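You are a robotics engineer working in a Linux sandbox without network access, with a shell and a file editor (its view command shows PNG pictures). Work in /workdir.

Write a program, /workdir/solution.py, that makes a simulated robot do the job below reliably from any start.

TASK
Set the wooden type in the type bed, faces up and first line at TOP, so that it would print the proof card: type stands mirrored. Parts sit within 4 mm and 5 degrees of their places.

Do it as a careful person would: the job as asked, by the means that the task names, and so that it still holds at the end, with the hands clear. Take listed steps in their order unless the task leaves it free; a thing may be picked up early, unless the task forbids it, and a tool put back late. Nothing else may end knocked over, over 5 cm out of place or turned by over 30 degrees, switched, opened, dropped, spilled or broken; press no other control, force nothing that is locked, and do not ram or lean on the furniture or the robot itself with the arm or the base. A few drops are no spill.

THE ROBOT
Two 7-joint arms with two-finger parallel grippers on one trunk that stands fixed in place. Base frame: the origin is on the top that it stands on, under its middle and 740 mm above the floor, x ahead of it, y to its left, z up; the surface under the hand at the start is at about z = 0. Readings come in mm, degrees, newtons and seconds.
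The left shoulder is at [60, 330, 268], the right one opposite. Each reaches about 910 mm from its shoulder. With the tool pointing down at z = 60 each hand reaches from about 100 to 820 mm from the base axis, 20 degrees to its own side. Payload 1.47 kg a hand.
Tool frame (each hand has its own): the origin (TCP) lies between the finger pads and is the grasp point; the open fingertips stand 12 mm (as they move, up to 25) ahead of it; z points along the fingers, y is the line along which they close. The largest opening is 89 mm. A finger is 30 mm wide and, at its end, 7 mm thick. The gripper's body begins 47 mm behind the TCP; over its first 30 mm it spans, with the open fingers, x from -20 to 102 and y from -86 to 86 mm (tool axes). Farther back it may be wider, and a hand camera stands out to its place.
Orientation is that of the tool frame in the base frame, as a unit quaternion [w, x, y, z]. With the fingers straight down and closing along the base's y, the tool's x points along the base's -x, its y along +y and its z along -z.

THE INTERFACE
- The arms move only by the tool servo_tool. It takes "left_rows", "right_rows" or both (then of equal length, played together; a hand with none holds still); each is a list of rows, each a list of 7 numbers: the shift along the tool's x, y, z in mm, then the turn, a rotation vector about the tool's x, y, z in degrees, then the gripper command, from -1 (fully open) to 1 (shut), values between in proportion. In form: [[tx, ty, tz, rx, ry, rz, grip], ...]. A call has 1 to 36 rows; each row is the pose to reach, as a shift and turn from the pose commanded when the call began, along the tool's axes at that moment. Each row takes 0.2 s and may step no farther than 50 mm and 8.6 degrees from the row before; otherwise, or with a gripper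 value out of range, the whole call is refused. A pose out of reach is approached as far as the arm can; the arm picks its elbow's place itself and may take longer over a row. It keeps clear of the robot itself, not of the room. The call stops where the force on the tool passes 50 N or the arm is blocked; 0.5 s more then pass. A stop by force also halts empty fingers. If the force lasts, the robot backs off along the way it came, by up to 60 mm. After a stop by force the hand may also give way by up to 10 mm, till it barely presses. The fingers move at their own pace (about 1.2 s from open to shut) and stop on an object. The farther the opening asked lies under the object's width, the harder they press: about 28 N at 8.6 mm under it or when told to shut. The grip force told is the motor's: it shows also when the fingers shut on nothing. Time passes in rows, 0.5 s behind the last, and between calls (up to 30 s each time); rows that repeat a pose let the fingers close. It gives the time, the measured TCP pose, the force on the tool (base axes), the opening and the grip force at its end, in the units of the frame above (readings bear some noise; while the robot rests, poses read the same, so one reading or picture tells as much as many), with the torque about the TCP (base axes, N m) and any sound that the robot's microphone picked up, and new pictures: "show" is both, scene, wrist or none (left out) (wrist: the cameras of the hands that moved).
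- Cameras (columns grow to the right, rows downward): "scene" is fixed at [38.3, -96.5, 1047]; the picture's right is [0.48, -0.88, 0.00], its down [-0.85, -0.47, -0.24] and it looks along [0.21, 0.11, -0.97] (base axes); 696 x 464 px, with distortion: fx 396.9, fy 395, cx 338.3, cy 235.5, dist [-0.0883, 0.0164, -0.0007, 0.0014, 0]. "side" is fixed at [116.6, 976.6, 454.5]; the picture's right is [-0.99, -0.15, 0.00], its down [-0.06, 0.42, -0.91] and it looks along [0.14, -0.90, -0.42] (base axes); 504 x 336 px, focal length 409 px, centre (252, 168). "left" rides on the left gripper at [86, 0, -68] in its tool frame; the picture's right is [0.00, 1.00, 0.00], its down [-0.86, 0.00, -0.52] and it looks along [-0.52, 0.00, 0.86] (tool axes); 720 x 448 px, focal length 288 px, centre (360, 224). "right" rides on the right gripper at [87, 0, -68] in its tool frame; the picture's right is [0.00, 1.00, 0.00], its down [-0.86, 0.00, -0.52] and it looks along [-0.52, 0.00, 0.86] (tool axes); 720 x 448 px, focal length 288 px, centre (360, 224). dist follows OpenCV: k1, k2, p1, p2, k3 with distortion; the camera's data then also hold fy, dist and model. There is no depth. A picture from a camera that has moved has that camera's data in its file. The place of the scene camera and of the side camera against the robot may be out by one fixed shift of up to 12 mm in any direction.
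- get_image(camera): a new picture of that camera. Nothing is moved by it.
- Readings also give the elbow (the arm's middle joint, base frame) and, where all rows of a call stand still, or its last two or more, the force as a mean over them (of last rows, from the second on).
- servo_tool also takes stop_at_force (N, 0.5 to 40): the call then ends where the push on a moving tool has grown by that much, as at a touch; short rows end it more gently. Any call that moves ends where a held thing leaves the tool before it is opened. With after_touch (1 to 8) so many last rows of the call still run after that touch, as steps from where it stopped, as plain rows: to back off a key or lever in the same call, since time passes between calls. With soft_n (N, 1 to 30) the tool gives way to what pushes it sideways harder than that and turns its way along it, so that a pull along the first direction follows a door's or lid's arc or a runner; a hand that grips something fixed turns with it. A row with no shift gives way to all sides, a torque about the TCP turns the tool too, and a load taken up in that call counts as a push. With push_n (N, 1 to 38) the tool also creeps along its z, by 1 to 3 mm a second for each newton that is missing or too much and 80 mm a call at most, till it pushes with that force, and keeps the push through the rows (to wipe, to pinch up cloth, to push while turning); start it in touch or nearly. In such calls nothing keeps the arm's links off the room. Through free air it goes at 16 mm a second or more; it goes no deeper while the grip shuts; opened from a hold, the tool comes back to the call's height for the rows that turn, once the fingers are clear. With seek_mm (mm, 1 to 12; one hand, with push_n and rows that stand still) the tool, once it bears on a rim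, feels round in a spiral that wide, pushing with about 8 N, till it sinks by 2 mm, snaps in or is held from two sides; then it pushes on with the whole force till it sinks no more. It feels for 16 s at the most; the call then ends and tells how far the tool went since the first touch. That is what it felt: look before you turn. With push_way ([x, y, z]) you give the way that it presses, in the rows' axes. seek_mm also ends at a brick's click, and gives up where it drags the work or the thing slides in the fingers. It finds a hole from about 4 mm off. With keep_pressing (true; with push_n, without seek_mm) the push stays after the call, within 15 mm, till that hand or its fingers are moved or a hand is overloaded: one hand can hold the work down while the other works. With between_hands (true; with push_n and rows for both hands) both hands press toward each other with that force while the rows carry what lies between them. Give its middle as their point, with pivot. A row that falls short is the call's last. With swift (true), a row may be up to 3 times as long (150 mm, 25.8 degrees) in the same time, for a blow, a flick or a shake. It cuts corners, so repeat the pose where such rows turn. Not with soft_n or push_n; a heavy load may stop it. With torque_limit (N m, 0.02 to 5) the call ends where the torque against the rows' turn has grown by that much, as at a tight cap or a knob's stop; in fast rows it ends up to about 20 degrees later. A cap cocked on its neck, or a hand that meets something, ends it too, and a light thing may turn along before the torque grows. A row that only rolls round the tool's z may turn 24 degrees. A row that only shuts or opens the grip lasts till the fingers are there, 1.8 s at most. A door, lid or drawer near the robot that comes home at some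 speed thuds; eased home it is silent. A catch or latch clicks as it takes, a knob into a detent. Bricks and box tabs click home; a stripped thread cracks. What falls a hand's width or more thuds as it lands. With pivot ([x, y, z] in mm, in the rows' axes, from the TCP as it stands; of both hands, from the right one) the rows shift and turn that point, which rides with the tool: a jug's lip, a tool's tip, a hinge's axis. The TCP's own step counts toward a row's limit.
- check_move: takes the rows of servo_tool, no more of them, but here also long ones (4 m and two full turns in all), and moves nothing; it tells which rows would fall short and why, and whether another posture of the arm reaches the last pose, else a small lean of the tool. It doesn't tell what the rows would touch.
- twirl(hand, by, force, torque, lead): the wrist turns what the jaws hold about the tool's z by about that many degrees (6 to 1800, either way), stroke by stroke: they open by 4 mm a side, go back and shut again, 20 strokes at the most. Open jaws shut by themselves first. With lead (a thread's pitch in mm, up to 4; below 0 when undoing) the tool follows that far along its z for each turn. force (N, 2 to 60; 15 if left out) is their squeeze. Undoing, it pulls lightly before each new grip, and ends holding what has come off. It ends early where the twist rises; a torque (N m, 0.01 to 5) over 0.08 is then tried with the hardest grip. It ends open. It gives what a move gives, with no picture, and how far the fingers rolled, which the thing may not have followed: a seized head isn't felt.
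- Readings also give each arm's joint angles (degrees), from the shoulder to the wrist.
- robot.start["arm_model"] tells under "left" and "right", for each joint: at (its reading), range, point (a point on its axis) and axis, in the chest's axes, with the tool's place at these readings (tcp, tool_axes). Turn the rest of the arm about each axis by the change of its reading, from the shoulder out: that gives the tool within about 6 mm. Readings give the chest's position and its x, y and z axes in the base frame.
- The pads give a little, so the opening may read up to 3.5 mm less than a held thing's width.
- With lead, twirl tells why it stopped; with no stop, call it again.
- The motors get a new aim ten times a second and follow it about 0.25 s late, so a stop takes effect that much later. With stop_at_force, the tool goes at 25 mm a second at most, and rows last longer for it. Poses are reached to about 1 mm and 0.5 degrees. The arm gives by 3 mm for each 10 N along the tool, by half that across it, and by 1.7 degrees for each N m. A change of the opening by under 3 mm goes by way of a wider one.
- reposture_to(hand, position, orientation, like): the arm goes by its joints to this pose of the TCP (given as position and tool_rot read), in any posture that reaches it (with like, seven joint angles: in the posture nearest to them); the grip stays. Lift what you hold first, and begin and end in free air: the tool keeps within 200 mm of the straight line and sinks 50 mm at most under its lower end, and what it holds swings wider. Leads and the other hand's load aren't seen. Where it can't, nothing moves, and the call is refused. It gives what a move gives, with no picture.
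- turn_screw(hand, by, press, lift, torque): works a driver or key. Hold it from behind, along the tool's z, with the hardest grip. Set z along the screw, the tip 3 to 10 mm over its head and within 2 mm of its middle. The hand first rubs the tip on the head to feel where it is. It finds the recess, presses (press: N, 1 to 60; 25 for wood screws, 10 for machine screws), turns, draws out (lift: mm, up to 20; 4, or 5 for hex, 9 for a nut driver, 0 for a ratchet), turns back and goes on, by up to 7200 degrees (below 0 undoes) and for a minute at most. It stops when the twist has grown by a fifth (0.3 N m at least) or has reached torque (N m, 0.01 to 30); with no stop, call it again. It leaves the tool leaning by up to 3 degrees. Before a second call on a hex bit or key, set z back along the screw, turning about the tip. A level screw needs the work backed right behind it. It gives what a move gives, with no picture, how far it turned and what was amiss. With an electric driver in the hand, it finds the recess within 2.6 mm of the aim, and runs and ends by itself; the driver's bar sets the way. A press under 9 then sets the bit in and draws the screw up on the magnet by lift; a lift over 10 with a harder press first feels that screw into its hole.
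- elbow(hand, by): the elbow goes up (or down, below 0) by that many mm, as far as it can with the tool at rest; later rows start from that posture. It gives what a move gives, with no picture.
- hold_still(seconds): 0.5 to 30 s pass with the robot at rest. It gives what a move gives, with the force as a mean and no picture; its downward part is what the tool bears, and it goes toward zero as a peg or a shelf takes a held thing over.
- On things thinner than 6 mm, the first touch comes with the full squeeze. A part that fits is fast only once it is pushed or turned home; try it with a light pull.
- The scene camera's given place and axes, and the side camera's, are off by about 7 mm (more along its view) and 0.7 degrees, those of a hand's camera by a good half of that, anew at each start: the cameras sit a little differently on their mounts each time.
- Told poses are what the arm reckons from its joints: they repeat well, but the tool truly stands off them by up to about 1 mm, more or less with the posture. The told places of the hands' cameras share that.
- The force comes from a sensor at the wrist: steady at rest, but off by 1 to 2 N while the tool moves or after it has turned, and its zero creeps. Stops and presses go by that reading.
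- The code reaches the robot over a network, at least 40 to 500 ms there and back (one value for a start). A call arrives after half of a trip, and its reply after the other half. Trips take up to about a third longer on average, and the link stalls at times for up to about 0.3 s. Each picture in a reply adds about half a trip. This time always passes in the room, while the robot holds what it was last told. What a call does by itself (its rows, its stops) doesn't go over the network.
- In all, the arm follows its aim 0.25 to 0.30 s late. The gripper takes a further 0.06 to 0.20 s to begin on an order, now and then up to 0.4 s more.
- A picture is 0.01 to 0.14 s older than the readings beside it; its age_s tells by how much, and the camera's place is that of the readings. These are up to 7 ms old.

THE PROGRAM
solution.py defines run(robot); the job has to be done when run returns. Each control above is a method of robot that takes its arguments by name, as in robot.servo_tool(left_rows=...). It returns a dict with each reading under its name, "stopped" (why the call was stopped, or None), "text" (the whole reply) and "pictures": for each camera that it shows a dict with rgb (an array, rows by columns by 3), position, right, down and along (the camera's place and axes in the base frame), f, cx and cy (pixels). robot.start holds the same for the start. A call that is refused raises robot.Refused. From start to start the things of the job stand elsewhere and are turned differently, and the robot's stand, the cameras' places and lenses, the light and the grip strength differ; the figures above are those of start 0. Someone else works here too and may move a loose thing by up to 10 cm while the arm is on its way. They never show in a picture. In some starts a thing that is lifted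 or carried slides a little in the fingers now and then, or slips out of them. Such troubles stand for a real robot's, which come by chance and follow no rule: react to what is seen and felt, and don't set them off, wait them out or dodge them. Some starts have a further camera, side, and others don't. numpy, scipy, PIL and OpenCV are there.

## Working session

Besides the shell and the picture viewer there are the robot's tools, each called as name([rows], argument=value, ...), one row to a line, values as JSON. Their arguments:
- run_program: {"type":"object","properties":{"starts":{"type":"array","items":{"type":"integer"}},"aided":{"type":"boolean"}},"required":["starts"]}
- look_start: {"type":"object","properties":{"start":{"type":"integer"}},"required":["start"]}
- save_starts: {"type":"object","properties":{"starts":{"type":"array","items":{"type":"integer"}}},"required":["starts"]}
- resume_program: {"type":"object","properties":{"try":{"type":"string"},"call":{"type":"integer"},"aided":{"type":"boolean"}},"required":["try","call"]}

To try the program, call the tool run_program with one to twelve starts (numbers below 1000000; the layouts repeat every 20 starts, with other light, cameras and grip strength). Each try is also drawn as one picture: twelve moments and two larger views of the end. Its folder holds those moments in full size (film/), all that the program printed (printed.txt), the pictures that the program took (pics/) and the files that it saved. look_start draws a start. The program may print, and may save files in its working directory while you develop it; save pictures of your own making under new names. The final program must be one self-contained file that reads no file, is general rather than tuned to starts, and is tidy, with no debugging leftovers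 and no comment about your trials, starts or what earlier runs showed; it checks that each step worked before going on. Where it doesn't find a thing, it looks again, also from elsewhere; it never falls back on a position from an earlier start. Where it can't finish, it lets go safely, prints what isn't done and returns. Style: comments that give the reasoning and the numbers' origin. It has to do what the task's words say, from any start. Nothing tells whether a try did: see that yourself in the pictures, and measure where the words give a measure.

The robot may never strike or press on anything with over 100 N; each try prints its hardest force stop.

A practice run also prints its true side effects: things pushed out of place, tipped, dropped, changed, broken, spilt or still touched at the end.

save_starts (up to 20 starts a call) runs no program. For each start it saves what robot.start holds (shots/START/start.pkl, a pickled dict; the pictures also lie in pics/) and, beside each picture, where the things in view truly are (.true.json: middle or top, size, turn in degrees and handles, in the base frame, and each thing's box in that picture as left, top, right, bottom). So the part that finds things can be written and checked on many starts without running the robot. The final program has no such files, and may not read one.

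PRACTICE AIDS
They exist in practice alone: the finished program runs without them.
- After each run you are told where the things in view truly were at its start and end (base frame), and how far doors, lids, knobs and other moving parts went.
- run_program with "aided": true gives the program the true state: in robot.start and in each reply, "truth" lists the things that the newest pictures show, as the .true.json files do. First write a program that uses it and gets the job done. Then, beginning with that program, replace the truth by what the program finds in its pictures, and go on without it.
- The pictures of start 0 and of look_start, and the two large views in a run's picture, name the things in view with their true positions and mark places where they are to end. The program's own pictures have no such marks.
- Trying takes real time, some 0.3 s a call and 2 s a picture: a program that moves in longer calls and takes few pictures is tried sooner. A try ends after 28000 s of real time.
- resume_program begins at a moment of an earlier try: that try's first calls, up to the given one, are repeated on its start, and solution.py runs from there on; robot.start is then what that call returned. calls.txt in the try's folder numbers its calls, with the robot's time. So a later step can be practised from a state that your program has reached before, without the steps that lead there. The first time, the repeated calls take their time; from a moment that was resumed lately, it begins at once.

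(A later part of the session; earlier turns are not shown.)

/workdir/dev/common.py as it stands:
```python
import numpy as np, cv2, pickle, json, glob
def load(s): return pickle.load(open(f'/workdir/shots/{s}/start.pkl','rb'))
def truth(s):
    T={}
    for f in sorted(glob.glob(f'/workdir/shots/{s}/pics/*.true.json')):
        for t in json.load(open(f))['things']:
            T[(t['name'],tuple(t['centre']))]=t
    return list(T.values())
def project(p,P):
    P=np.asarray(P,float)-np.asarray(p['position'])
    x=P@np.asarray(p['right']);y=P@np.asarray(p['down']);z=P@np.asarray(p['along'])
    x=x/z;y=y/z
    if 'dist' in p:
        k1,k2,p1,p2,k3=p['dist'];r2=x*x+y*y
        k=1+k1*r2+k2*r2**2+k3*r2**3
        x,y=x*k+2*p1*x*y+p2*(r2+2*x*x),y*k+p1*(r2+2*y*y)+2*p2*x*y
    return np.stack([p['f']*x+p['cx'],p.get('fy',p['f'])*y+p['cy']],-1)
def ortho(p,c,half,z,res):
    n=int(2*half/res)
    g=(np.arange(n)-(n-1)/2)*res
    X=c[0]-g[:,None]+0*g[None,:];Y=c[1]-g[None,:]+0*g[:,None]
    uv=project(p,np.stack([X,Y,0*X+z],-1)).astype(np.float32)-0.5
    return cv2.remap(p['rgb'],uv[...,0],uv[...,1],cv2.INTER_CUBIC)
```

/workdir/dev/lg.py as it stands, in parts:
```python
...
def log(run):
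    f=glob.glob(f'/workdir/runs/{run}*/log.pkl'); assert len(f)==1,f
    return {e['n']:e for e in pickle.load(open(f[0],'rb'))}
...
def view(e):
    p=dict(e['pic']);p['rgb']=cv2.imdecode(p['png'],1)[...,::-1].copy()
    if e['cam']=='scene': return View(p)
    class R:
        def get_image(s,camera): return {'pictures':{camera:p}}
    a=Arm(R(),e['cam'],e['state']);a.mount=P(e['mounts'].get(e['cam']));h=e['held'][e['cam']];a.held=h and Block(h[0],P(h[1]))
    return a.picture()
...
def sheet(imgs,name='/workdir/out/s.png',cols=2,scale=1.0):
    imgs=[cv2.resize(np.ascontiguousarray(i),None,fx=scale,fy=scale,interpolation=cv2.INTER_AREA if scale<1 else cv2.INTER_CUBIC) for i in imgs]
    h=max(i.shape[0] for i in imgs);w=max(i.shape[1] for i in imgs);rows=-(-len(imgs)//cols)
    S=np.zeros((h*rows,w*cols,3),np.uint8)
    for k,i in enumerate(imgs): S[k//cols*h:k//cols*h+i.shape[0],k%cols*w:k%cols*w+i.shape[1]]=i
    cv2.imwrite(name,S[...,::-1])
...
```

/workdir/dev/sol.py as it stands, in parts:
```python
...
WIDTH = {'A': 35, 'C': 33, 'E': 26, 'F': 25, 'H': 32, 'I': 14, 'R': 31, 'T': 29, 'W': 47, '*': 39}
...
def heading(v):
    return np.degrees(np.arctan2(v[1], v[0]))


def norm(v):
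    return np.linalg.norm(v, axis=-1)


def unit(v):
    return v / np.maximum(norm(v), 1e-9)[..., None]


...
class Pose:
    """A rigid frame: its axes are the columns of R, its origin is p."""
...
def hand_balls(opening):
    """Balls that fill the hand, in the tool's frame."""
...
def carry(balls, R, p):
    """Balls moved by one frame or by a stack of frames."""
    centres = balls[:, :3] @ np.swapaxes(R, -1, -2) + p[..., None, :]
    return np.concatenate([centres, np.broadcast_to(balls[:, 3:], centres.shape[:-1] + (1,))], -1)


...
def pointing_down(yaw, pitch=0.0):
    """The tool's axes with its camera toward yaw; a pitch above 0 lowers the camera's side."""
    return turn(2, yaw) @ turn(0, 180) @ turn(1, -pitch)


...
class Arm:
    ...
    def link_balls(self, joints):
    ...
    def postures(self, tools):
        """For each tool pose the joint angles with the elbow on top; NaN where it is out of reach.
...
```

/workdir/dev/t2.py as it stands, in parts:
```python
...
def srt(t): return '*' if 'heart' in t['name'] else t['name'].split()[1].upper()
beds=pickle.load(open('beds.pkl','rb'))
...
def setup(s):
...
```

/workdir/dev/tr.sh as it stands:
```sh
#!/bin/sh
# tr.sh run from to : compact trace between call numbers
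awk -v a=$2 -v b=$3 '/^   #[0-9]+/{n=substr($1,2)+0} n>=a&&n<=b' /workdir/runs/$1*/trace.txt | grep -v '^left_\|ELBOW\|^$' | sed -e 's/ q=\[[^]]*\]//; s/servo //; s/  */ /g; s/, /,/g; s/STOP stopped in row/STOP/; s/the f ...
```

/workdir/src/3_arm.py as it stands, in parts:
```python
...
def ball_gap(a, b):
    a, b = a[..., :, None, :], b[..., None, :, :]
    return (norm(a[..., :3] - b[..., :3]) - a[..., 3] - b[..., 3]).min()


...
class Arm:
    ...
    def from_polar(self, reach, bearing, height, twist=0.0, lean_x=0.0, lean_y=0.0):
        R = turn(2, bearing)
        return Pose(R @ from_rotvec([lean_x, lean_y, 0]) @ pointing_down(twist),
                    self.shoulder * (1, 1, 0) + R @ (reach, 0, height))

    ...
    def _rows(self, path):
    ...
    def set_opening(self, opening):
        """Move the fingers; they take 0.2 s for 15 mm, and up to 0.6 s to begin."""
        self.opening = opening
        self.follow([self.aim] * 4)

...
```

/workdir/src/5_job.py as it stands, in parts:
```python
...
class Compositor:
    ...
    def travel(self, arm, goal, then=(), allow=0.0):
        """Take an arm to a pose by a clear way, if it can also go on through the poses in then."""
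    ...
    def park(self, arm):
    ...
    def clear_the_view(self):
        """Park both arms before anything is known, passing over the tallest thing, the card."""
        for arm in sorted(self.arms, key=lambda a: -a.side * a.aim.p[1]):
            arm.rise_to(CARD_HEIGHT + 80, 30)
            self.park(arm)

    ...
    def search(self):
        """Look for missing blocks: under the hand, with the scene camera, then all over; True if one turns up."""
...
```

```bash
cd /workdir/dev; cat > t13.py <<'E'
from t2 import *
rows=[]
for s in range(20):
    for t in truth(s):
        if 'block' in t['name']:
            x,y=t['centre'][:2]; rows.append((s,x,y,np.hypot(x,y),heading((x,y)),np.hypot(x-60,abs(y)-330),t['yaw'],WIDTH[srt(t)]))
r=np.array(rows);print(len(r))
print(r[r[:,5].argsort()][:25]); print(r[r[:,3].argsort()][:8]);print(r[r[:,3].argsort()][-8:]);print(r[abs(r[:,4]).argsort()][-12:]);print(r[abs(r[:,2]).argsort()][-8:])
im=np.full((800,1400,3),255,np.uint8)
f=lambda x,y:(int(700-y),int(700-x))
for s,x,y,*_ in r: cv2.circle(im,f(x,y),5,(0,0,200),-1)
for y in(330,-330): cv2.circle(im,f(60,y),64,0,1);cv2.circle(im,f(60,y),51,0,1)
cv2.circle(im,f(0,0),45,0,1)
cv2.imwrite('/workdir/out/s.png',im)
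J=setup(12);a=J.arms[1]
def g(p,yaw,z,op):
    pitch=np.degrees(np.arccos(-unit(np.array(z))[2]))
    for pt in (22,30,37):
        t=Pose(pointing_down(yaw,pt),p);h=carry(hand_balls(op),t.R,t.p);L=a.link_balls(a.postures([t])[0])
        d=norm(h[:,None,:3]-L[0][None,:,:3])-h[:,None,3]-L[0][None,:,3];i,j=np.unravel_index(d.argmin(),d.shape)
        print(pt,np.round(t.R[:,2],2).tolist(),op,round(d.min(),1),hand_balls(op)[i],L[0][j],a.postures([t])[0])
for z in (76.5,34.5):
  g((-2.7,-423.8,z),-151.2,(.4,.2,-.9),41);g((-3.1,-425,z),-151.1,(.4,.2,-.9),41);g((7.1,-428.1,z),-61.9,(-.3,.5,-.8),49);g((-4.6,-424.7,z),-151.9,(.5,.3,-.8),41)
E
python t13.py
```

```text
300
[[  12.    3. -421.  421.  -90.  107.  119.   29.]
 [   4.  116. -233.  260.  -64.  112. -173.   33.]
 [   5.  122. -236.  266.  -63.  113.  -49.   29.]
 [   9.  153. -394.  423.  -69.  113. -127.   29.]
 [   7.   97.  223.  243.   66.  113.  142.   33.]
 [   8.  159.  272.  315.   60.  115.  -40.   47.]
 [   7.  159.  267.  311.   59.  117.  -45.   29.]
 [   0.  162. -270.  315.  -59.  118.   96.   29.]
 [   6.  179. -358.  400.  -63.  122.  -47.   29.]
 [  12.  164.  260.  307.   58.  125.  -58.   39.]
 [   0.  175.  388.  426.   66.  129.  106.   39.]
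 [  14.  150.  234.  278.   57.  132.  164.   35.]
 [   4.  157.  422.  450.   70.  134.  124.   32.]
 [  18.  192. -359.  407.  -62.  135. -141.   14.]
 [  12.   84. -196.  213.  -67.  136.  -60.   33.]
 [  10.  194.  295.  353.   57.  138.   87.   32.]
 [   1.   95. -195.  217.  -64.  139.   17.   29.]
 [   7.  196.  364.  413.   62.  140.  -82.   29.]
 [  19.  149.  219.  265.   56.  142. -161.   32.]
 [   9.  203. -321.  380.  -58.  143.  127.   14.]
 [   0.  204.  315.  375.   57.  145.   52.   26.]
 [  11.  198.  386.  434.   63.  149. -168.   39.]
 [  15.  184. -233.  297.  -52.  157.  179.   33.]
 [   1.  217.  318.  385.   56.  157. -152.   47.]
 [   6.  190. -238.  305.  -51.  159.  -89.   32.]]
[[  19.   87.   41.   96.   25.  290.  -38.   39.]
 [   5.   83.   59.  102.   35.  272.   41.   31.]
 [   3.   43. -103.  112.  -67.  228.  -28.   29.]
 [  17.  115.    2.  115.    1.  333.  -27.   47.]
 [   8.  112.  -30.  116.  -15.  304.  102.   32.]
 [   7.   98.   70.  120.   36.  263.   -4.   25.]
 [  12.  127.    5.  127.    2.  332.   83.   32.]
 [  11.  127.  -27.  130.  -12.  310.  -16.   29.]]
[[   5.  516.  407.  657.   38.  462.   19.   32.]
 [  16.  460. -470.  658.  -46.  424.  -58.   29.]
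 [   1.  515.  414.  661.   39.  463. -160.   31.]
 [  12.  425. -511.  665.  -50.  407.    5.   35.]
 [   7.  629.  224.  668.   20.  579.  -77.   26.]
 [   3.  605.  316.  683.   28.  545. -163.   31.]
 [   0.  552.  415.  691.   37.  499. -176.   31.]
 [   9.  574. -421.  712.  -36.  522.  117.   32.]]
[[   9.  153. -394.  423.  -69.  113. -127.   29.]
 [  10.  173.  462.  493.   69.  174.  117.   47.]
 [   4.  157.  422.  450.   70.  134.  124.   32.]
 [  15.  212. -574.  612.  -70.  287. -106.   25.]
 [   1.  170.  477.  506.   70.  184.  -79.   31.]
 [   4.  187.  537.  569.   71.  243.  -80.   31.]
 [  11.   58. -170.  180.  -71.  160.  140.   14.]
 [   6.  172. -530.  557.  -72.  229.   11.   35.]
 [  15.  145. -547.  566.  -75.  233.   12.   14.]
 [  19.  114. -484.  497.  -77.  163.  -22.   35.]
 [   0.  114.  500.  513.   77.  178.   97.   31.]
 [  12.    3. -421.  421.  -90.  107.  119.   29.]]
[[   3.  243.  503.  559.   64.  252.  104.   47.]
 [  12.  425. -511.  665.  -50.  407.    5.   35.]
 [   6.  172. -530.  557.  -72.  229.   11.   35.]
 [   4.  187.  537.  569.   71.  243.  -80.   31.]
 [  15.  145. -547.  566.  -75.  233.   12.   14.]
 [   9.  310. -552.  633.  -61.  334. -145.   29.]
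 [  15.  212. -574.  612.  -70.  287. -106.   25.]
 [   6.  303. -576.  651.  -62.  346. -113.   14.]]
22 [0.33, 0.18, -0.93] 41 32.2 [-12.  24.  20.   4.] [  60. -330.   68.   51.] [-135.  -46.    0.  179.    7.   69.   12.]
30 [0.44, 0.24, -0.87] 41 30.3 [-12.  24.  20.   4.] [  60. -330.   68.   51.] [-137.  -33.    0.  173.    8.   69.    9.]
37 [0.53, 0.29, -0.8] 41 29.0 [-12.  24.  20.   4.] [  60. -330.   68.   51.] [-139.  -22.    0.  168.   10.   71.    6.]
22 [0.33, 0.18, -0.93] 41 33.4 [-12.  24.  20.   4.] [  60. -330.   68.   51.] [-135.  -46.    0.  179.    7.   68.   12.]
30 [0.44, 0.24, -0.87] 41 31.5 [-12.  24.  20.   4.] [  60. -330.   68.   51.] [-137.  -32.    0.  173.    8.   69.    9.]
37 [0.53, 0.29, -0.8] 41 30.2 [-12.  24.  20.   4.] [  60. -330.   68.   51.] [-139.  -22.    0.  168.    6.   70.    9.]
22 [-0.18, 0.33, -0.93] 49 23.9 [-12. -28.  20.   4.] [  60. -330.   68.   51.] [ -95.  -55.    0. -177.  -12.   71.  -27.]
30 [-0.24, 0.44, -0.87] 49 22.8 [-12. -28.  20.   4.] [  60. -330.   68.   51.] [-90. -40.   0. 178. -14.  70. -21.]
37 [-0.28, 0.53, -0.8] 49 22.0 [-12. -28.  20.   4.] [  60. -330.   68.   51.] [-87. -29.   0. 173. -17.  71. -15.]
22 [0.33, 0.18, -0.93] 41 33.9 [-12.  24.  20.   4.] [  60. -330.   68.   51.] [-136.  -46.    0.  179.    7.   68.   12.]
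30 [0.44, 0.24, -0.87] 41 32.0 [-12.  24.  20.   4.] [  60. -330.   68.   51.] [-138.  -32.    0.  173.    8.   69.    9.]
37 [0.53, 0.28, -0.8] 41 30.7 [-12.  24.  20.   4.] [  60. -330.   68.   51.] [-139.  -22.    0.  168.    7.   70.    9.]
22 [0.33, 0.18, -0.93] 41 21.2 [-12.  24.  20.   4.] [  60. -330.    0.   64.] [-135.  -33.    0. -178.    6.   53.   12.]
30 [0.44, 0.24, -0.87] 41 20.1 [-12.  24.  20.   4.] [  60. -330.    0.   64.] [-137.  -21.    0.  175.    7.   55.    9.]
37 [0.53, 0.29, -0.8] 41 19.7 [-12.  24.  20.   4.] [  60. -330.    0.   64.] [-138.  -11.    0.  169.    9.   59.    6.]
22 [0.33, 0.18, -0.93] 41 22.4 [-12.  24.  20.   4.] [  60. -330.    0.   64.] [-134.  -33.    0. -179.    6.   53.   12.]
30 [0.44, 0.24, -0.87] 41 21.3 [-12.  24.  20.   4.] [  60. -330.    0.   64.] [-137.  -21.    0.  175.    7.   55.    9.]
37 [0.53, 0.29, -0.8] 41 20.8 [-12.  24.  20.   4.] [  60. -330.    0.   64.] [-138.  -11.    0.  169.    9.   59.    6.]
22 [-0.18, 0.33, -0.93] 49 13.3 [-12. -28.  20.   4.] [  60. -330.    0.   64.] [ -97.  -41.    0. -174.  -15.   55.  -24.]
30 [-0.24, 0.44, -0.87] 49 13.1 [-12. -28.  20.   4.] [  60. -330.    0.   64.] [-93. -27.   0. 179. -20.  56. -15.]
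37 [-0.28, 0.53, -0.8] 49 13.3 [-12. -28.  20.   4.] [  60. -330.    0.   64.] [-89. -16.   0. 174. -19.  58. -12.]
22 [0.33, 0.18, -0.93] 41 22.9 [-12.  24.  20.   4.] [  60. -330.    0.   64.] [-135.  -33.    0. -179.    7.   53.   12.]
30 [0.44, 0.24, -0.87] 41 21.8 [-12.  24.  20.   4.] [  60. -330.    0.   64.] [-137.  -20.    0.  175.    7.   55.    9.]
37 [0.53, 0.28, -0.8] 41 21.3 [-12.  24.  20.   4.] [  60. -330.    0.   64.] [-139.  -11.    0.  169.    9.   59.    6.]
```

View /workdir/out/s.png

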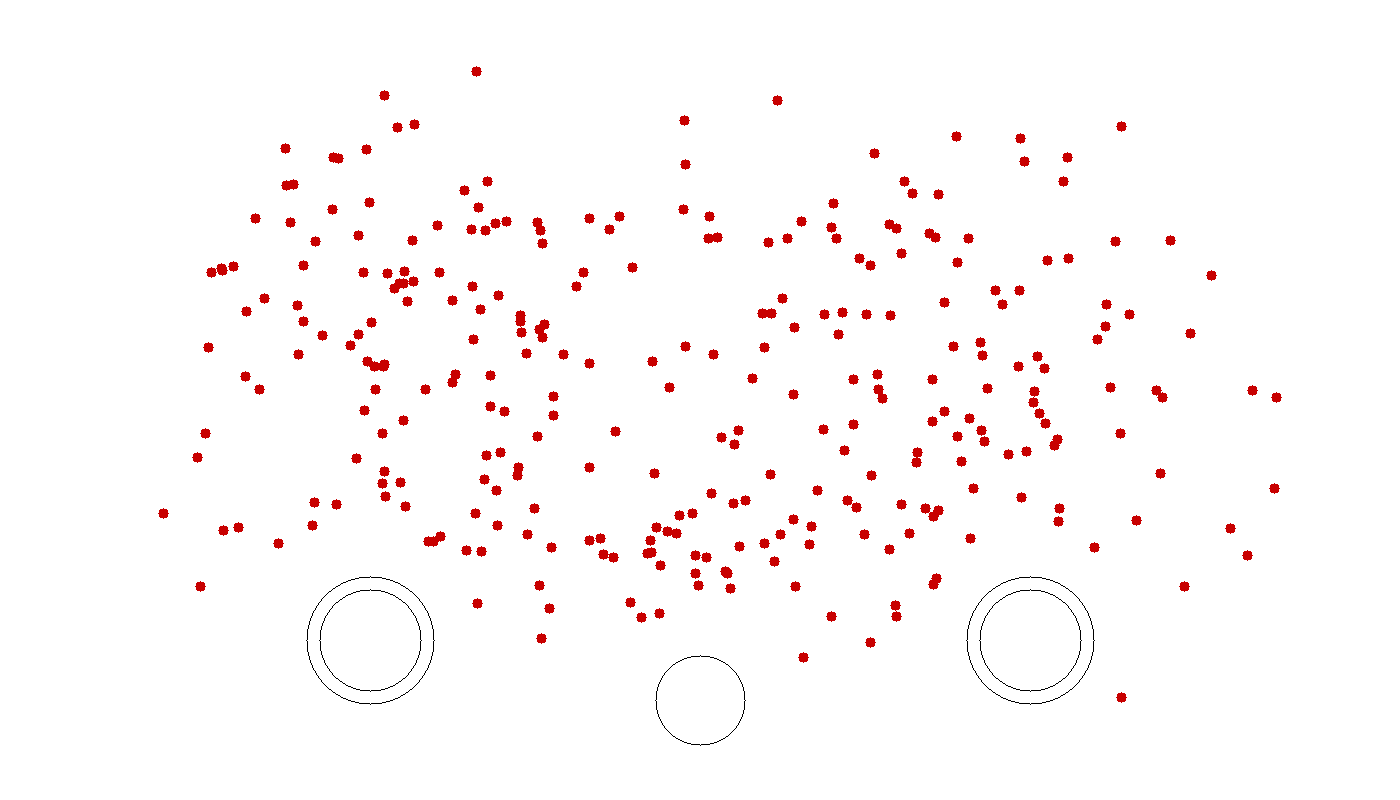

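```bash
cd /workdir; cp solution.py /tmp/sol_debug_backup.py; cat src/1_things.py src/2_vision.py src/3_arm.py src/4_job.py src/5_job.py > solution.py; cat >> solution.py <<'E'

import re
def run(robot):
    J = Compositor(robot); J.clear_the_view()
    f = open('probe.txt', 'w')
    def first(a, path):
        t = robot.check_move(**{a.name + '_rows': a._rows(path).tolist()})['text']
        m = re.search(r'\(row (\d+): ([^;]*)', t)
        return (int(m[1]) - 1, m[2]) if m else (None, t[:80])
    for a in J.arms[::-1]:
        for bearing in ((-150, -135, -120, -105, -90, -60, -30, 0, 30, 60, 80) if a.side < 0 else (135, 120, 90, 0, -60)):
            def P(r, z, pitch=37, tw=0): return Pose(pointing_down(bearing + tw, pitch), a.from_polar(r, bearing, z).p)
            a.opening = 41
            ok = J.travel(a, P(200, 120)); a.set_opening(41)
            for op, tw in ((2, 0), (41, 0), (41, 30), (41, -30)):
                a.opening = op; a.set_opening(op)
                for z in (34, 55, 76, 110):
                    rs = np.arange(160, 60, -3.0)
                    path = [P(200, z, 37, tw)] + [P(r, z, 37, tw) for r in rs]
                    k, why = first(a, path)
                    t = path[k - 1 if k else -1]
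                    h = carry(hand_balls(op), t.R, t.p); q = a.postures([t])[0]
                    print(a.name, ok, bearing, op, tw, z, k and rs[max(k - 2, 0)], why, 'gap %.1f' % ball_gap(h, a.link_balls(a.joints)[0]), np.round(q), file=f, flush=True)
        J.park(a)
E
```

```text
(no output)
```

run_program(starts=[12], aided=true)

```text
start 12: the program ran to its end; ended at 364 s after 383 calls; force stops 0; side effects: none; picture: runs/012_start12/film.png
truly, at the start (base frame, mm): letter c type block middle [84.0, -196.0, 12.0], turned -60.0 degrees; letter r type block middle [482.0, 111.0, 12.0], turned -76.0 degrees; letter a type block middle [425.0, -511.0, 12.0], turned 5.0 degrees; letter f type block middle [312.0, -287.0, 12.0], turned -159.0 degrees; letter t type block middle [242.0, 344.0, 12.0], turned -26.0 degrees; letter w type block middle [405.0, 202.0, 12.0], turned 97.0 degrees; letter i type block middle [396.0, -406.0, 12.0], turned -82.0 degrees; letter t type block middle [3.0, -421.0, 12.0], turned 119.0 degrees; letter h type block middle [127.0, 5.0, 12.0], turned 83.0 degrees; heart type block middle [164.0, 260.0, 12.0], turned -58.0 degrees; letter h type block middle [267.0, -420.0, 12.0], turned 82.0 degrees; letter e type block middle [84.0, -131.0, 12.0], turned 152.0 degrees; letter a type block middle [92.0, 151.0, 12.0], turned 105.0 degrees; letter r type block middle [414.0, 124.0, 12.0], turned 105.0 degrees; letter t type block middle [519.0, -363.0, 12.0], turned -174.0 degrees; proof card middle [564.0, -121.0, 107.0], turned -84.0 degrees
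truly, at the end (base frame, mm): letter c type block middle [84.0, -196.0, 12.0], turned -60.0 degrees; letter r type block middle [482.0, 111.0, 12.0], turned -76.0 degrees; letter a type block middle [425.0, -511.0, 12.0], turned 5.0 degrees; letter f type block middle [312.0, -287.0, 12.0], turned -159.0 degrees; letter t type block middle [242.0, 344.0, 12.0], turned -26.0 degrees; letter w type block middle [405.0, 202.0, 12.0], turned 97.0 degrees; letter i type block middle [396.0, -406.0, 12.0], turned -82.0 degrees; letter t type block middle [3.0, -421.0, 12.0], turned 119.0 degrees; letter h type block middle [127.0, 5.0, 12.0], turned 83.0 degrees; heart type block middle [164.0, 260.0, 12.0], turned -58.0 degrees; letter h type block middle [267.0, -420.0, 12.0], turned 82.0 degrees; letter e type block middle [84.0, -131.0, 12.0], turned 152.0 degrees; letter a type block middle [92.0, 151.0, 12.0], turned 105.0 degrees; letter r type block middle [414.0, 124.0, 12.0], turned 105.0 degrees; letter t type block middle [519.0, -363.0, 12.0], turned -174.0 degrees
```

```bash
cd /workdir; python - <<'E'
import re,collections
D=collections.OrderedDict();W=collections.Counter()
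for l in open('runs/012_start12/probe.txt'):
    w=l.split();why=re.search(r'^\S+ \S+ \S+ \S+ \S+ \S+ \S+ (.*) gap (\S+)',l);W[why[1][:50]]+=1
    D.setdefault((w[0][0],w[1][0],w[2]),[]).append(f"{w[6][:-2]:>3}{'' if 'body' in why[1] else '?'}/{float(why[2]):<3.0f}")
print('op2 | op41 | +30 | -30 ; z 34 55 76 110');print(W)
for k,v in D.items(): print(*k,'\t',' | '.join(' '.join(v[i:i+4]) for i in range(0,16,4)))
E
```

```text
op2 | op41 | +30 | -30 ; z 34 55 76 110
Counter({"the arm would meet the robot's body": 256})
r T -150 	 109/12  115/14  115/23  106/32  | 109/-4  115/-1  115/11  106/32  | 112/6   121/14  121/23  112/29  | 121/4   127/11  127/18  118/34 
r T -135 	 103/17  112/32  109/33  100/26  | 103/14  112/19  112/27  103/32  | 106/12  115/27  115/30  103/21  | 115/19  121/29  121/34  112/29 
r T -120 	  97/12  103/26  103/27   94/20  |  97/15  106/32  106/33   97/27  |  97/4   106/21  106/22   97/15  | 109/15  115/29  115/30  106/24 
r T -105 	  88/3    97/20   97/21   88/14  |  91/10  100/26  100/28   88/18  |  94/1   100/16  100/16   97/15  | 100/7   106/21  106/22  100/18 
r T -90 	  85/0    94/18   94/18   91/17  |  85/5    94/21   94/22   91/21  |  97/4   103/19  103/19  100/18  |  94/1   100/16  100/16   97/15 
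r T -60 	  94/9   103/26  103/27   97/23  |  94/13  103/29  103/30   94/24  | 106/12  112/26  112/28  106/24  | 100/7   106/21  106/22  103/21 
r T -30 	 100/14  109/31  109/33  100/26  | 100/18  106/32  106/33   97/27  | 112/18  118/32  118/34  109/26  | 109/15  115/29  115/30  109/26 
r T 0 	 103/17  112/34  112/36  100/26  | 100/18  106/32  106/33   97/27  | 112/18  121/34  121/36  109/26  | 112/18  121/34  121/36  109/26 
r T 30 	 100/14  109/31  109/33   97/23  | 100/18  106/32  106/33   94/24  | 109/15  115/29  115/30  103/21  | 112/18  118/32  118/34  106/24 
r T 60 	  94/9   103/26  103/27   91/17  |  94/13  103/29  103/30   91/21  | 100/7   106/21  106/22   97/15  | 106/12  112/26  112/28  100/18 
r T 80 	  88/3    97/20   97/21   91/17  |  88/7    97/24   97/25   88/18  |    /-27 100/16  100/16  100/18  | 100/7   106/21  106/22   97/15 
l T 135 	 103/17  109/30  109/33  100/26  | 103/14  112/19  112/27  100/29  | 115/19  121/29  121/34  112/29  | 106/12  112/25  112/28  103/21 
l T 120 	  94/9   103/26  103/27   94/20  |  97/15  106/32  106/33   97/27  | 106/12  112/26  112/28  106/24  |  97/4   106/21  106/22   97/15 
l T 90 	  85/0    91/15   91/15   91/17  |  85/5    94/21   94/22   91/21  |  94/1   100/16  100/16   97/15  |  97/4   103/19  103/19  100/18 
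l T 0 	 103/17  109/31  109/33  100/26  | 100/18  106/32  106/33   94/24  | 112/18  118/32  118/34  109/26  | 112/18  118/32  118/34  106/24 
l T -60 	  97/12  100/23  103/27   91/17  |  97/15  100/26  100/28   88/18  | 106/12  112/26  112/28  100/18  | 100/7   106/21  106/22   97/15 
```

```bash
cd /workdir/dev; cat > t14.py <<'E'
from t2 import *
from scipy.optimize import least_squares
np.set_printoptions(precision=1)
J=setup(12);H=[]
for l in open('../runs/012_start12/probe.txt'):
    w=l.split()
    if w[6] in('0','None'): continue
    a=J.arms[w[0]=='right'];b,op,tw,z,r=map(float,w[2:7])
    t=Pose(pointing_down(b+tw,37),a.from_polar(r-1.5,b,z).p);h=carry(hand_balls(op),t.R,t.p);h[:,:3]-=a.shoulder;H.append(h)
def res(x):
    out=[]
    for h in H:
        c=np.c_[h[:,0].clip(x[0],x[1]),0*h[:,0],0*h[:,0]+x[2]];out.append((norm(h[:,:3]-c)-h[:,3]).min()-x[3])
    return np.array(out)
s=least_squares(res,[-30,12,-214,72]);print(s.x,np.percentile(s.fun,[0,5,50,95,100]))
E
python t14.py; cd ..; dev/tr.sh 011_start52 480 800 200 | grep "^examine\|^strays(view) = (\[\|^search" | cut -c1-170
```

```text
[ -25.    16.8 -206.7   69. ] [-4.6 -3.  -0.1  3.5  6.5]
examine([-177.4 759.6 14. ]) = None [1.9s] -> T[-198.6 841.3 33.3]@-81.5up[-1. 0.3 -0.1]g0.7s0.41
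search() = True [2.1s] 
examine([-198.6 841.3 33.3]) = None [1.6s] -> T[-220.1 899.7 51.9]@61.3up[-0.3 -0.9 -0.1]g0.7s0.33
examine([-220.1 899.7 51.9]) = None [2.0s] -> T[-234.9 955.8 35.4]@-154.1up[ 0.1 0.9 -0.3]g0.7s0.48
examine([-234.9 955.8 35.4]) = None [1.8s] -> T[-260.7 987.4 85.3]@-14.0up[-0.7 -0.4 -0.6]g0.7s0.34
examine([-260.7 987.4 85.3]) = None [1.3s] -> T[-241.8 944.7 85.7]@54.8up[-0.9 -0.4 -0.1]g0.7s0.40
examine([-241.8 944.7 85.7]) = None [1.5s] -> None
strays(view) = ([215.1 827.9 14. ],[104.4 761.1 14. ]) 
examine([215.1 827.9 14. ]) = None [2.0s] -> T[253.5 928.2 129.1]@-157.8up[-0.5 0. -0.9]g0.7s0.34
search() = True [2.1s] 
examine([253.5 928.2 129.1]) = None [1.8s] -> None
strays(view) = ([550.5 537.4 14. ],[554.6 624.1 14. ],[461.4 764.4 14. ],[-134.1 964.8 14. ]) 
examine([550.5 537.4 14. ]) = None [1.9s] -> T[591. 492.4 -10.3]@-91.7up[ 0.7 -0.1 -0.7]g0.7s0.33
search() = True [2.0s] 
strays(view) = ([-157.8 383.7 14. ],[-175.4 759.3 14. ]) 
examine([-157.8 383.7 14. ]) = None [1.9s] -> T[591. 492.4 -10.3]@-91.7up[ 0.7 -0.1 -0.7]g0.7s0.33
examine([-175.4 759.3 14. ]) = None [1.6s] -> T[-221.5 804. 81. ]@-176.4up[ 0.3 0.9 -0.4]g0.7s0.37
search() = True [3.8s] 
examine([-221.5 804. 81. ]) = None [1.7s] -> None
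strays(view) = ([209. 729.5 14. ]) 
examine([209. 729.5 14. ]) = None [1.8s] -> None
strays(view) = ([-175. 758.7 14. ]) 
examine([-175. 758.7 14. ]) = None [2.0s] -> T[-201.4 834.2 33. ]@63.5up[-1. -0.3 -0. ]g0.7s0.39
search() = True [4.2s] 
examine([-201.4 834.2 33. ]) = None [2.0s] -> T[-218.7 904.6 37.5]@-148.1up[ 1. 0.3 -0.1]g0.7s0.51
examine([-218.7 904.6 37.5]) = None [1.8s] -> T[-233.9 962. 35.4]@-154.7up[ 0. 1. -0.3]g0.7s0.52
examine([-233.9 962. 35.4]) = None [1.8s] -> T[-259. 994.5 90. ]@155.1up[ 0.3 0.3 -0.9]g0.7s0.40
examine([-259. 994.5 90. ]) = None [1.2s] -> T[-230.5 940.8 93.5]@53.0up[-0.9 -0.4 -0.1]g0.7s0.53
examine([-230.5 940.8 93.5]) = None [1.7s] -> None
strays(view) = ([225.2 821.3 14. ]) 
examine([225.2 821.3 14. ]) = None [1.8s] -> None
```

```bash
cd /workdir/dev; python - <<'E'
from lg import *
L=log('011_start52');ns=[n for n in L if 468<n<492];print(ns)
from common import load
ims=[cv2.putText(view(L[n]).raw.copy(),f'#{n}',(5,20),0,0.7,(255,255,0),2) for n in ns[:6]]+[load(s)['pictures']['scene']['rgb'] for s in (3,8,15)]
sheet(ims,cols=3,scale=0.7)
E
```

```text
[469, 472, 475, 478, 482, 486]
```

View /workdir/out/s.png

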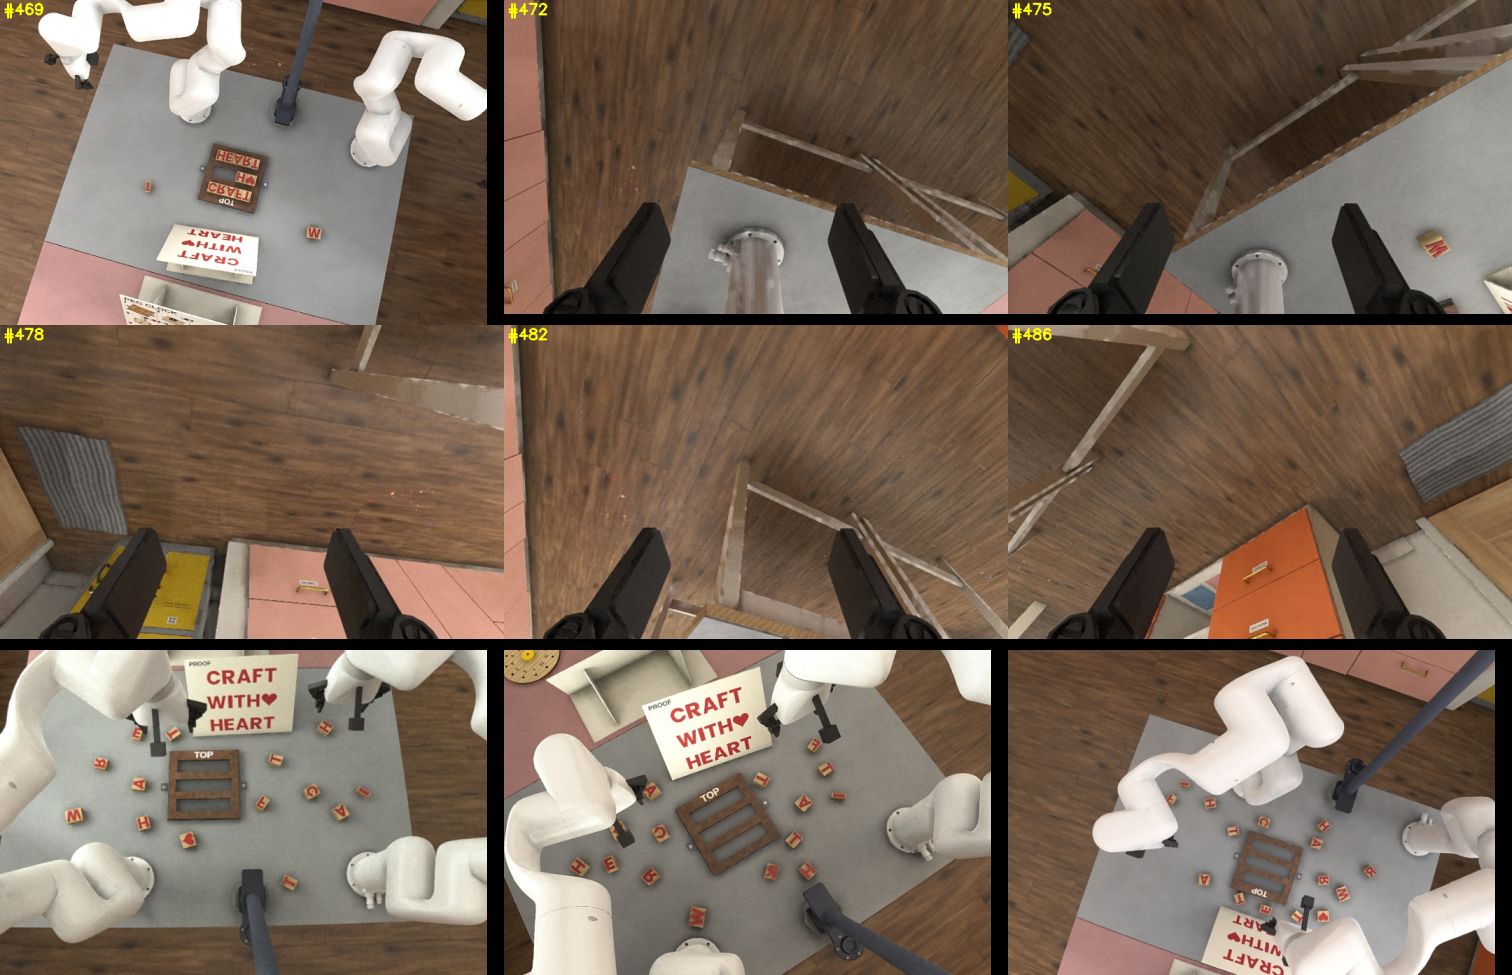

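```bash
cd /workdir; grep -H "^examine" runs/009*/trace.txt runs/010*/trace.txt runs/011*/trace.txt | grep -v start52 | sed 's/runs\///; s/\/trace.txt//; s/  */ /g; s/= None//' | cut -c1-150; cd dev; python - <<'E'
from t2 import *
d=[(norm(np.array(t['centre'][:2])-beds[s][:2])) for s in range(20) for t in truth(s) if 'block' in t['name']]
print(np.sort(d)[-8:]); print(np.array([beds[s] for s in range(20)]).T)
E
cd ..; dev/tr.sh 011_start56 330 352 200; dev/tr.sh 011_start34 328 346 200
```

```text
010_start20:examine([173.8 116.9 14. ])  [2.3s] -> I[171.6 106.1 10.7]@41.2g0.7s0.68
010_start22:examine([296.3 -8.6 14. ])  [2.4s] -> E[297.7 -18. 24.6]@-77.8g0.7s0.72
010_start22:examine([ 255. -179.8 14. ])  [2.2s] -> C[ 258.5 -179.1 16.5]@-121.5up[-1. -0. 0.]g0.7s0.83
010_start22:examine([ 169.5 -140.6 16.5])  [2.1s] -> C[ 170.3 -141.3 16.5]@6.3up[-1. 0. 0.]g0.7s0.79
010_start26:examine([ 408.8 -294.7 10.6])  [2.2s] -> F[ 409.1 -295. 10.7]@-61.1g0.7s0.74
010_start28:examine([ 309.8 -100.2 10.6])  [2.3s] -> I[ 310. -100.3 6.5]@82.7up[ 1. -0. 0.1]g0.7s0.86
011_start38:examine([ 339.2 -253.5 14. ])  [1.9s] -> I[ 337.7 -253.7 8.2]@-114.6up[ 1. -0. 0.1]g0.7s0.85
011_start47:examine([372.8 325.6 14. ])  [1.9s] -> T[371.4 326.3 12.7]@34.2up[ 0. 0. -1.]g0.7s0.95
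011_start47:examine([337.1 352.7 14.5])  [1.8s] -> T[337.2 352.9 14.5]@148.2up[ 1. 0. -0.]g0.7s0.83
011_start56:examine([426.2 313.6 10.7])  [0.2s] -> None
[443. 445. 446. 447. 460. 461. 466. 467.]
[[ 330.  330.  325.  312.  340.  332.  335.  330.  330.  345.  332.  320.  270.  340.  320.  332.  332.  330.  328.  320.]
 [ 132.  138.  -38.  128.  140.   35. -178.  158.   70. -190.   95.   20. -122.   48.  -15. -175.  -80.  -85.   32.  -72.]
 [   0.    0.    0.    0.    0.    0.    0.    0.    0.    0.    0.    0.    0.    0.    0.    0.    0.    0.    0.    0.]
 [ -88.  -88.  -88.  -92.   88.  -92.  -92. -136.  -88.  -88.  -92.  -92.  -92.  -92.  -88.  -92.  -88.  -88.  -92.  -88.]]
 #330 l n=17 t=590.7 [425.9,311.6,77.3] F=[0.1,-0.2,0.2] w=48.8/0.1 
 #331 elbow l n=0 t=591.6 [425.9,312.0,77.3] F=[0.1,-0.2,0.1] w=48.8/0.0 
 #332 pic left
observe(view) = (A[426.2 313.6 10.7]@-75.7g0.6s0.98) 
choose((left)) = Grip(left A[426.2 313.6 10.7]@-75.7g0.6s0.98 tool [426.2 313.6 34.4]@104.3 open 49.0 -> A/L0/0) 
 #333 l n=11 t=594.6 [427.0,312.9,35.6] F=[-0.1,-0.2,3.7] w=49.1/0.7 
 #334 l n=4 t=596.9 [426.6,312.6,33.8] F=[-0.2,0.0,-0.1] w=0.0/21.6 
 #335 l n=4 t=599.1 [426.6,312.6,33.8] F=[-0.1,-0.3,0.0] w=48.8/0.0 
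 #336 l n=6 t=600.9 [426.1,313.1,76.2] F=[0.0,0.0,0.1] w=48.8/0.0 
 #338 l n=29 t=607.5 [416.6,289.9,114.6] F=[0.1,-0.2,0.3] w=88.7/0.1 
 #339 pic left
 #341 l n=16 t=611.6 [451.5,312.0,115.2] F=[-0.1,0.2,-0.4] w=88.7/0.0 
 #342 pic left
 #344 l n=16 t=615.7 [418.6,337.5,114.7] F=[0.0,-0.3,0.0] w=88.7/0.1 
 #345 elbow l n=0 t=616.7 [418.8,337.2,114.9] F=[0.0,-0.4,0.0] w=88.7/0.0 
 #346 pic left
observe(view) = (A[368. 323.6 10.6]@-85.2g0.8s0.98) 
observe(view) = (A[367. 322.9 10.6]@-85.2g1.1s0.97) 
observe(view) = (A[368. 322.3 10.6]@-85.4g0.7s0.98) 
examine([426.2 313.6 10.7]) = None -> None
take(Grip(left A[426.2 313.6 10.7]@-75.7g0.6s0.98 tool [426.2 313.6 34.4]@104.3 open 49.0 -> A/L0/0)) = False 
choose((left,right)) = Grip(left A[368. 322.3 10.6]@-85.4g0.7s0.98 tool [368. 322.3 34.4]@94.6 open 49.0 -> A/L0/0) 
 #347 l n=4 t=619.0 [418.8,337.2,114.8] F=[0.0,-0.3,0.1] w=48.8/0.1 
 #349 l n=3 t=620.4 [367.8,322.5,76.5] F=[0.0,0.0,0.0] w=48.8/0.1 
 #350 elbow l n=0 t=621.5 [368.3,322.4,76.6] F=[-0.1,0.0,-0.2] w=48.8/0.0 
 #351 pic left
observe(view) = (A[367.8 322.4 10.6]@-85.5g0.6s0.99) 
choose((left)) = Grip(left A[367.8 322.4 10.6]@-85.5g0.6s0.99 tool [367.8 322.4 34.4]@94.5 open 49.0 -> A/L0/0) 
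 #352 l n=11 t=624.5 [368.0,322.5,34.7] F=[-0.1,0.0,0.1] w=48.8/0.0 
 #329 r n=30 t=598.9 [269.8,-283.8,73.6] F=[-0.6,-1.3,0.2] w=47.2/0.1 
 #330 pic right
observe(view) = (A[ 269. -281.4 10.6]@32.0g0.6s0.98) 
choose((right)) = Grip(right A[ 269. -281.4 10.6]@32.0g0.6s0.98 tool [ 270.7 -284. 32.8]@122.0 z[-0.1 0.2 -1. ] open 47.0 -> [0. 0. 1.]) 
 #331 r n=11 t=602.0 [270.2,-284.1,32.4] F=[0.0,0.1,-0.1] w=47.2/0.0 
 #332 r n=4 t=603.8 [270.2,-284.1,32.5] F=[0.0,-0.1,0.0] w=34.8/28.1 
 #333 r n=5 t=605.4 [270.4,-284.2,74.6] F=[-0.1,0.1,-0.5] w=34.8/27.8 
take(Grip(right A[ 269. -281.4 10.6]@32.0g0.6s0.98 tool [ 270.7 -284. 32.8]@122.0 z[-0.1 0.2 -1. ] open 47.0 -> [0. 0. 1.])) = True 
 #335 r n=3 t=606.7 [329.5,-282.5,74.1] F=[-0.2,0.1,-0.6] w=34.8/28.2 
 #336 r n=16 t=608.8 [328.9,-281.9,50.6] F=[0.1,-0.1,0.2] w=0.0/14.5 STOP 7 : force
 #337 r n=3 t=610.0 [328.7,-282.5,74.9] F=[-0.1,-0.1,-0.1] w=0.0/14.9 
 #338 r n=3 t=611.2 [328.4,-282.1,90.2] F=[0.1,-0.2,0.0] w=0.0/14.6 
put_down(right,[0. 0. 1.]) = None 
 #340 r n=16 t=615.1 [362.9,-277.1,191.0] F=[1.7,2.2,-1.3] w=88.8/0.0 
 #341 elbow r n=0 t=616.2 [362.7,-276.7,190.6] F=[1.5,2.1,-1.3] w=88.8/0.0 
 #342 pic right
observe(view) = (A[ 325.5 -281.1 10.6]@30.1g1.1s0.97) 
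strays(view) = ([ -56.6 -118.2 14. ]) 
search() = True 
choose((left,right)) = Grip(right A[ 325.5 -281.1 10.6]@30.1g1.1s0.97 tool [ 325.5 -281.1 34.4]@30.1 open 49.0 -> A/L2/0) 
 #343 r n=4 t=618.5 [362.6,-276.8,190.5] F=[1.4,2.2,-1.2] w=48.8/0.0 
 #345 r n=5 t=620.2 [325.4,-281.1,77.0] F=[1.7,2.4,-1.0] w=48.8/0.1 
 #346 pic right
observe(view) = (A[ 325.9 -281.1 10.6]@30.0g0.7s0.98) 
choose((right)) = Grip(right A[ 325.9 -281.1 10.6]@30.0g0.7s0.98 tool [ 325.9 -281.1 34.4]@30.0 open 49.0 -> A/L2/0) 
```

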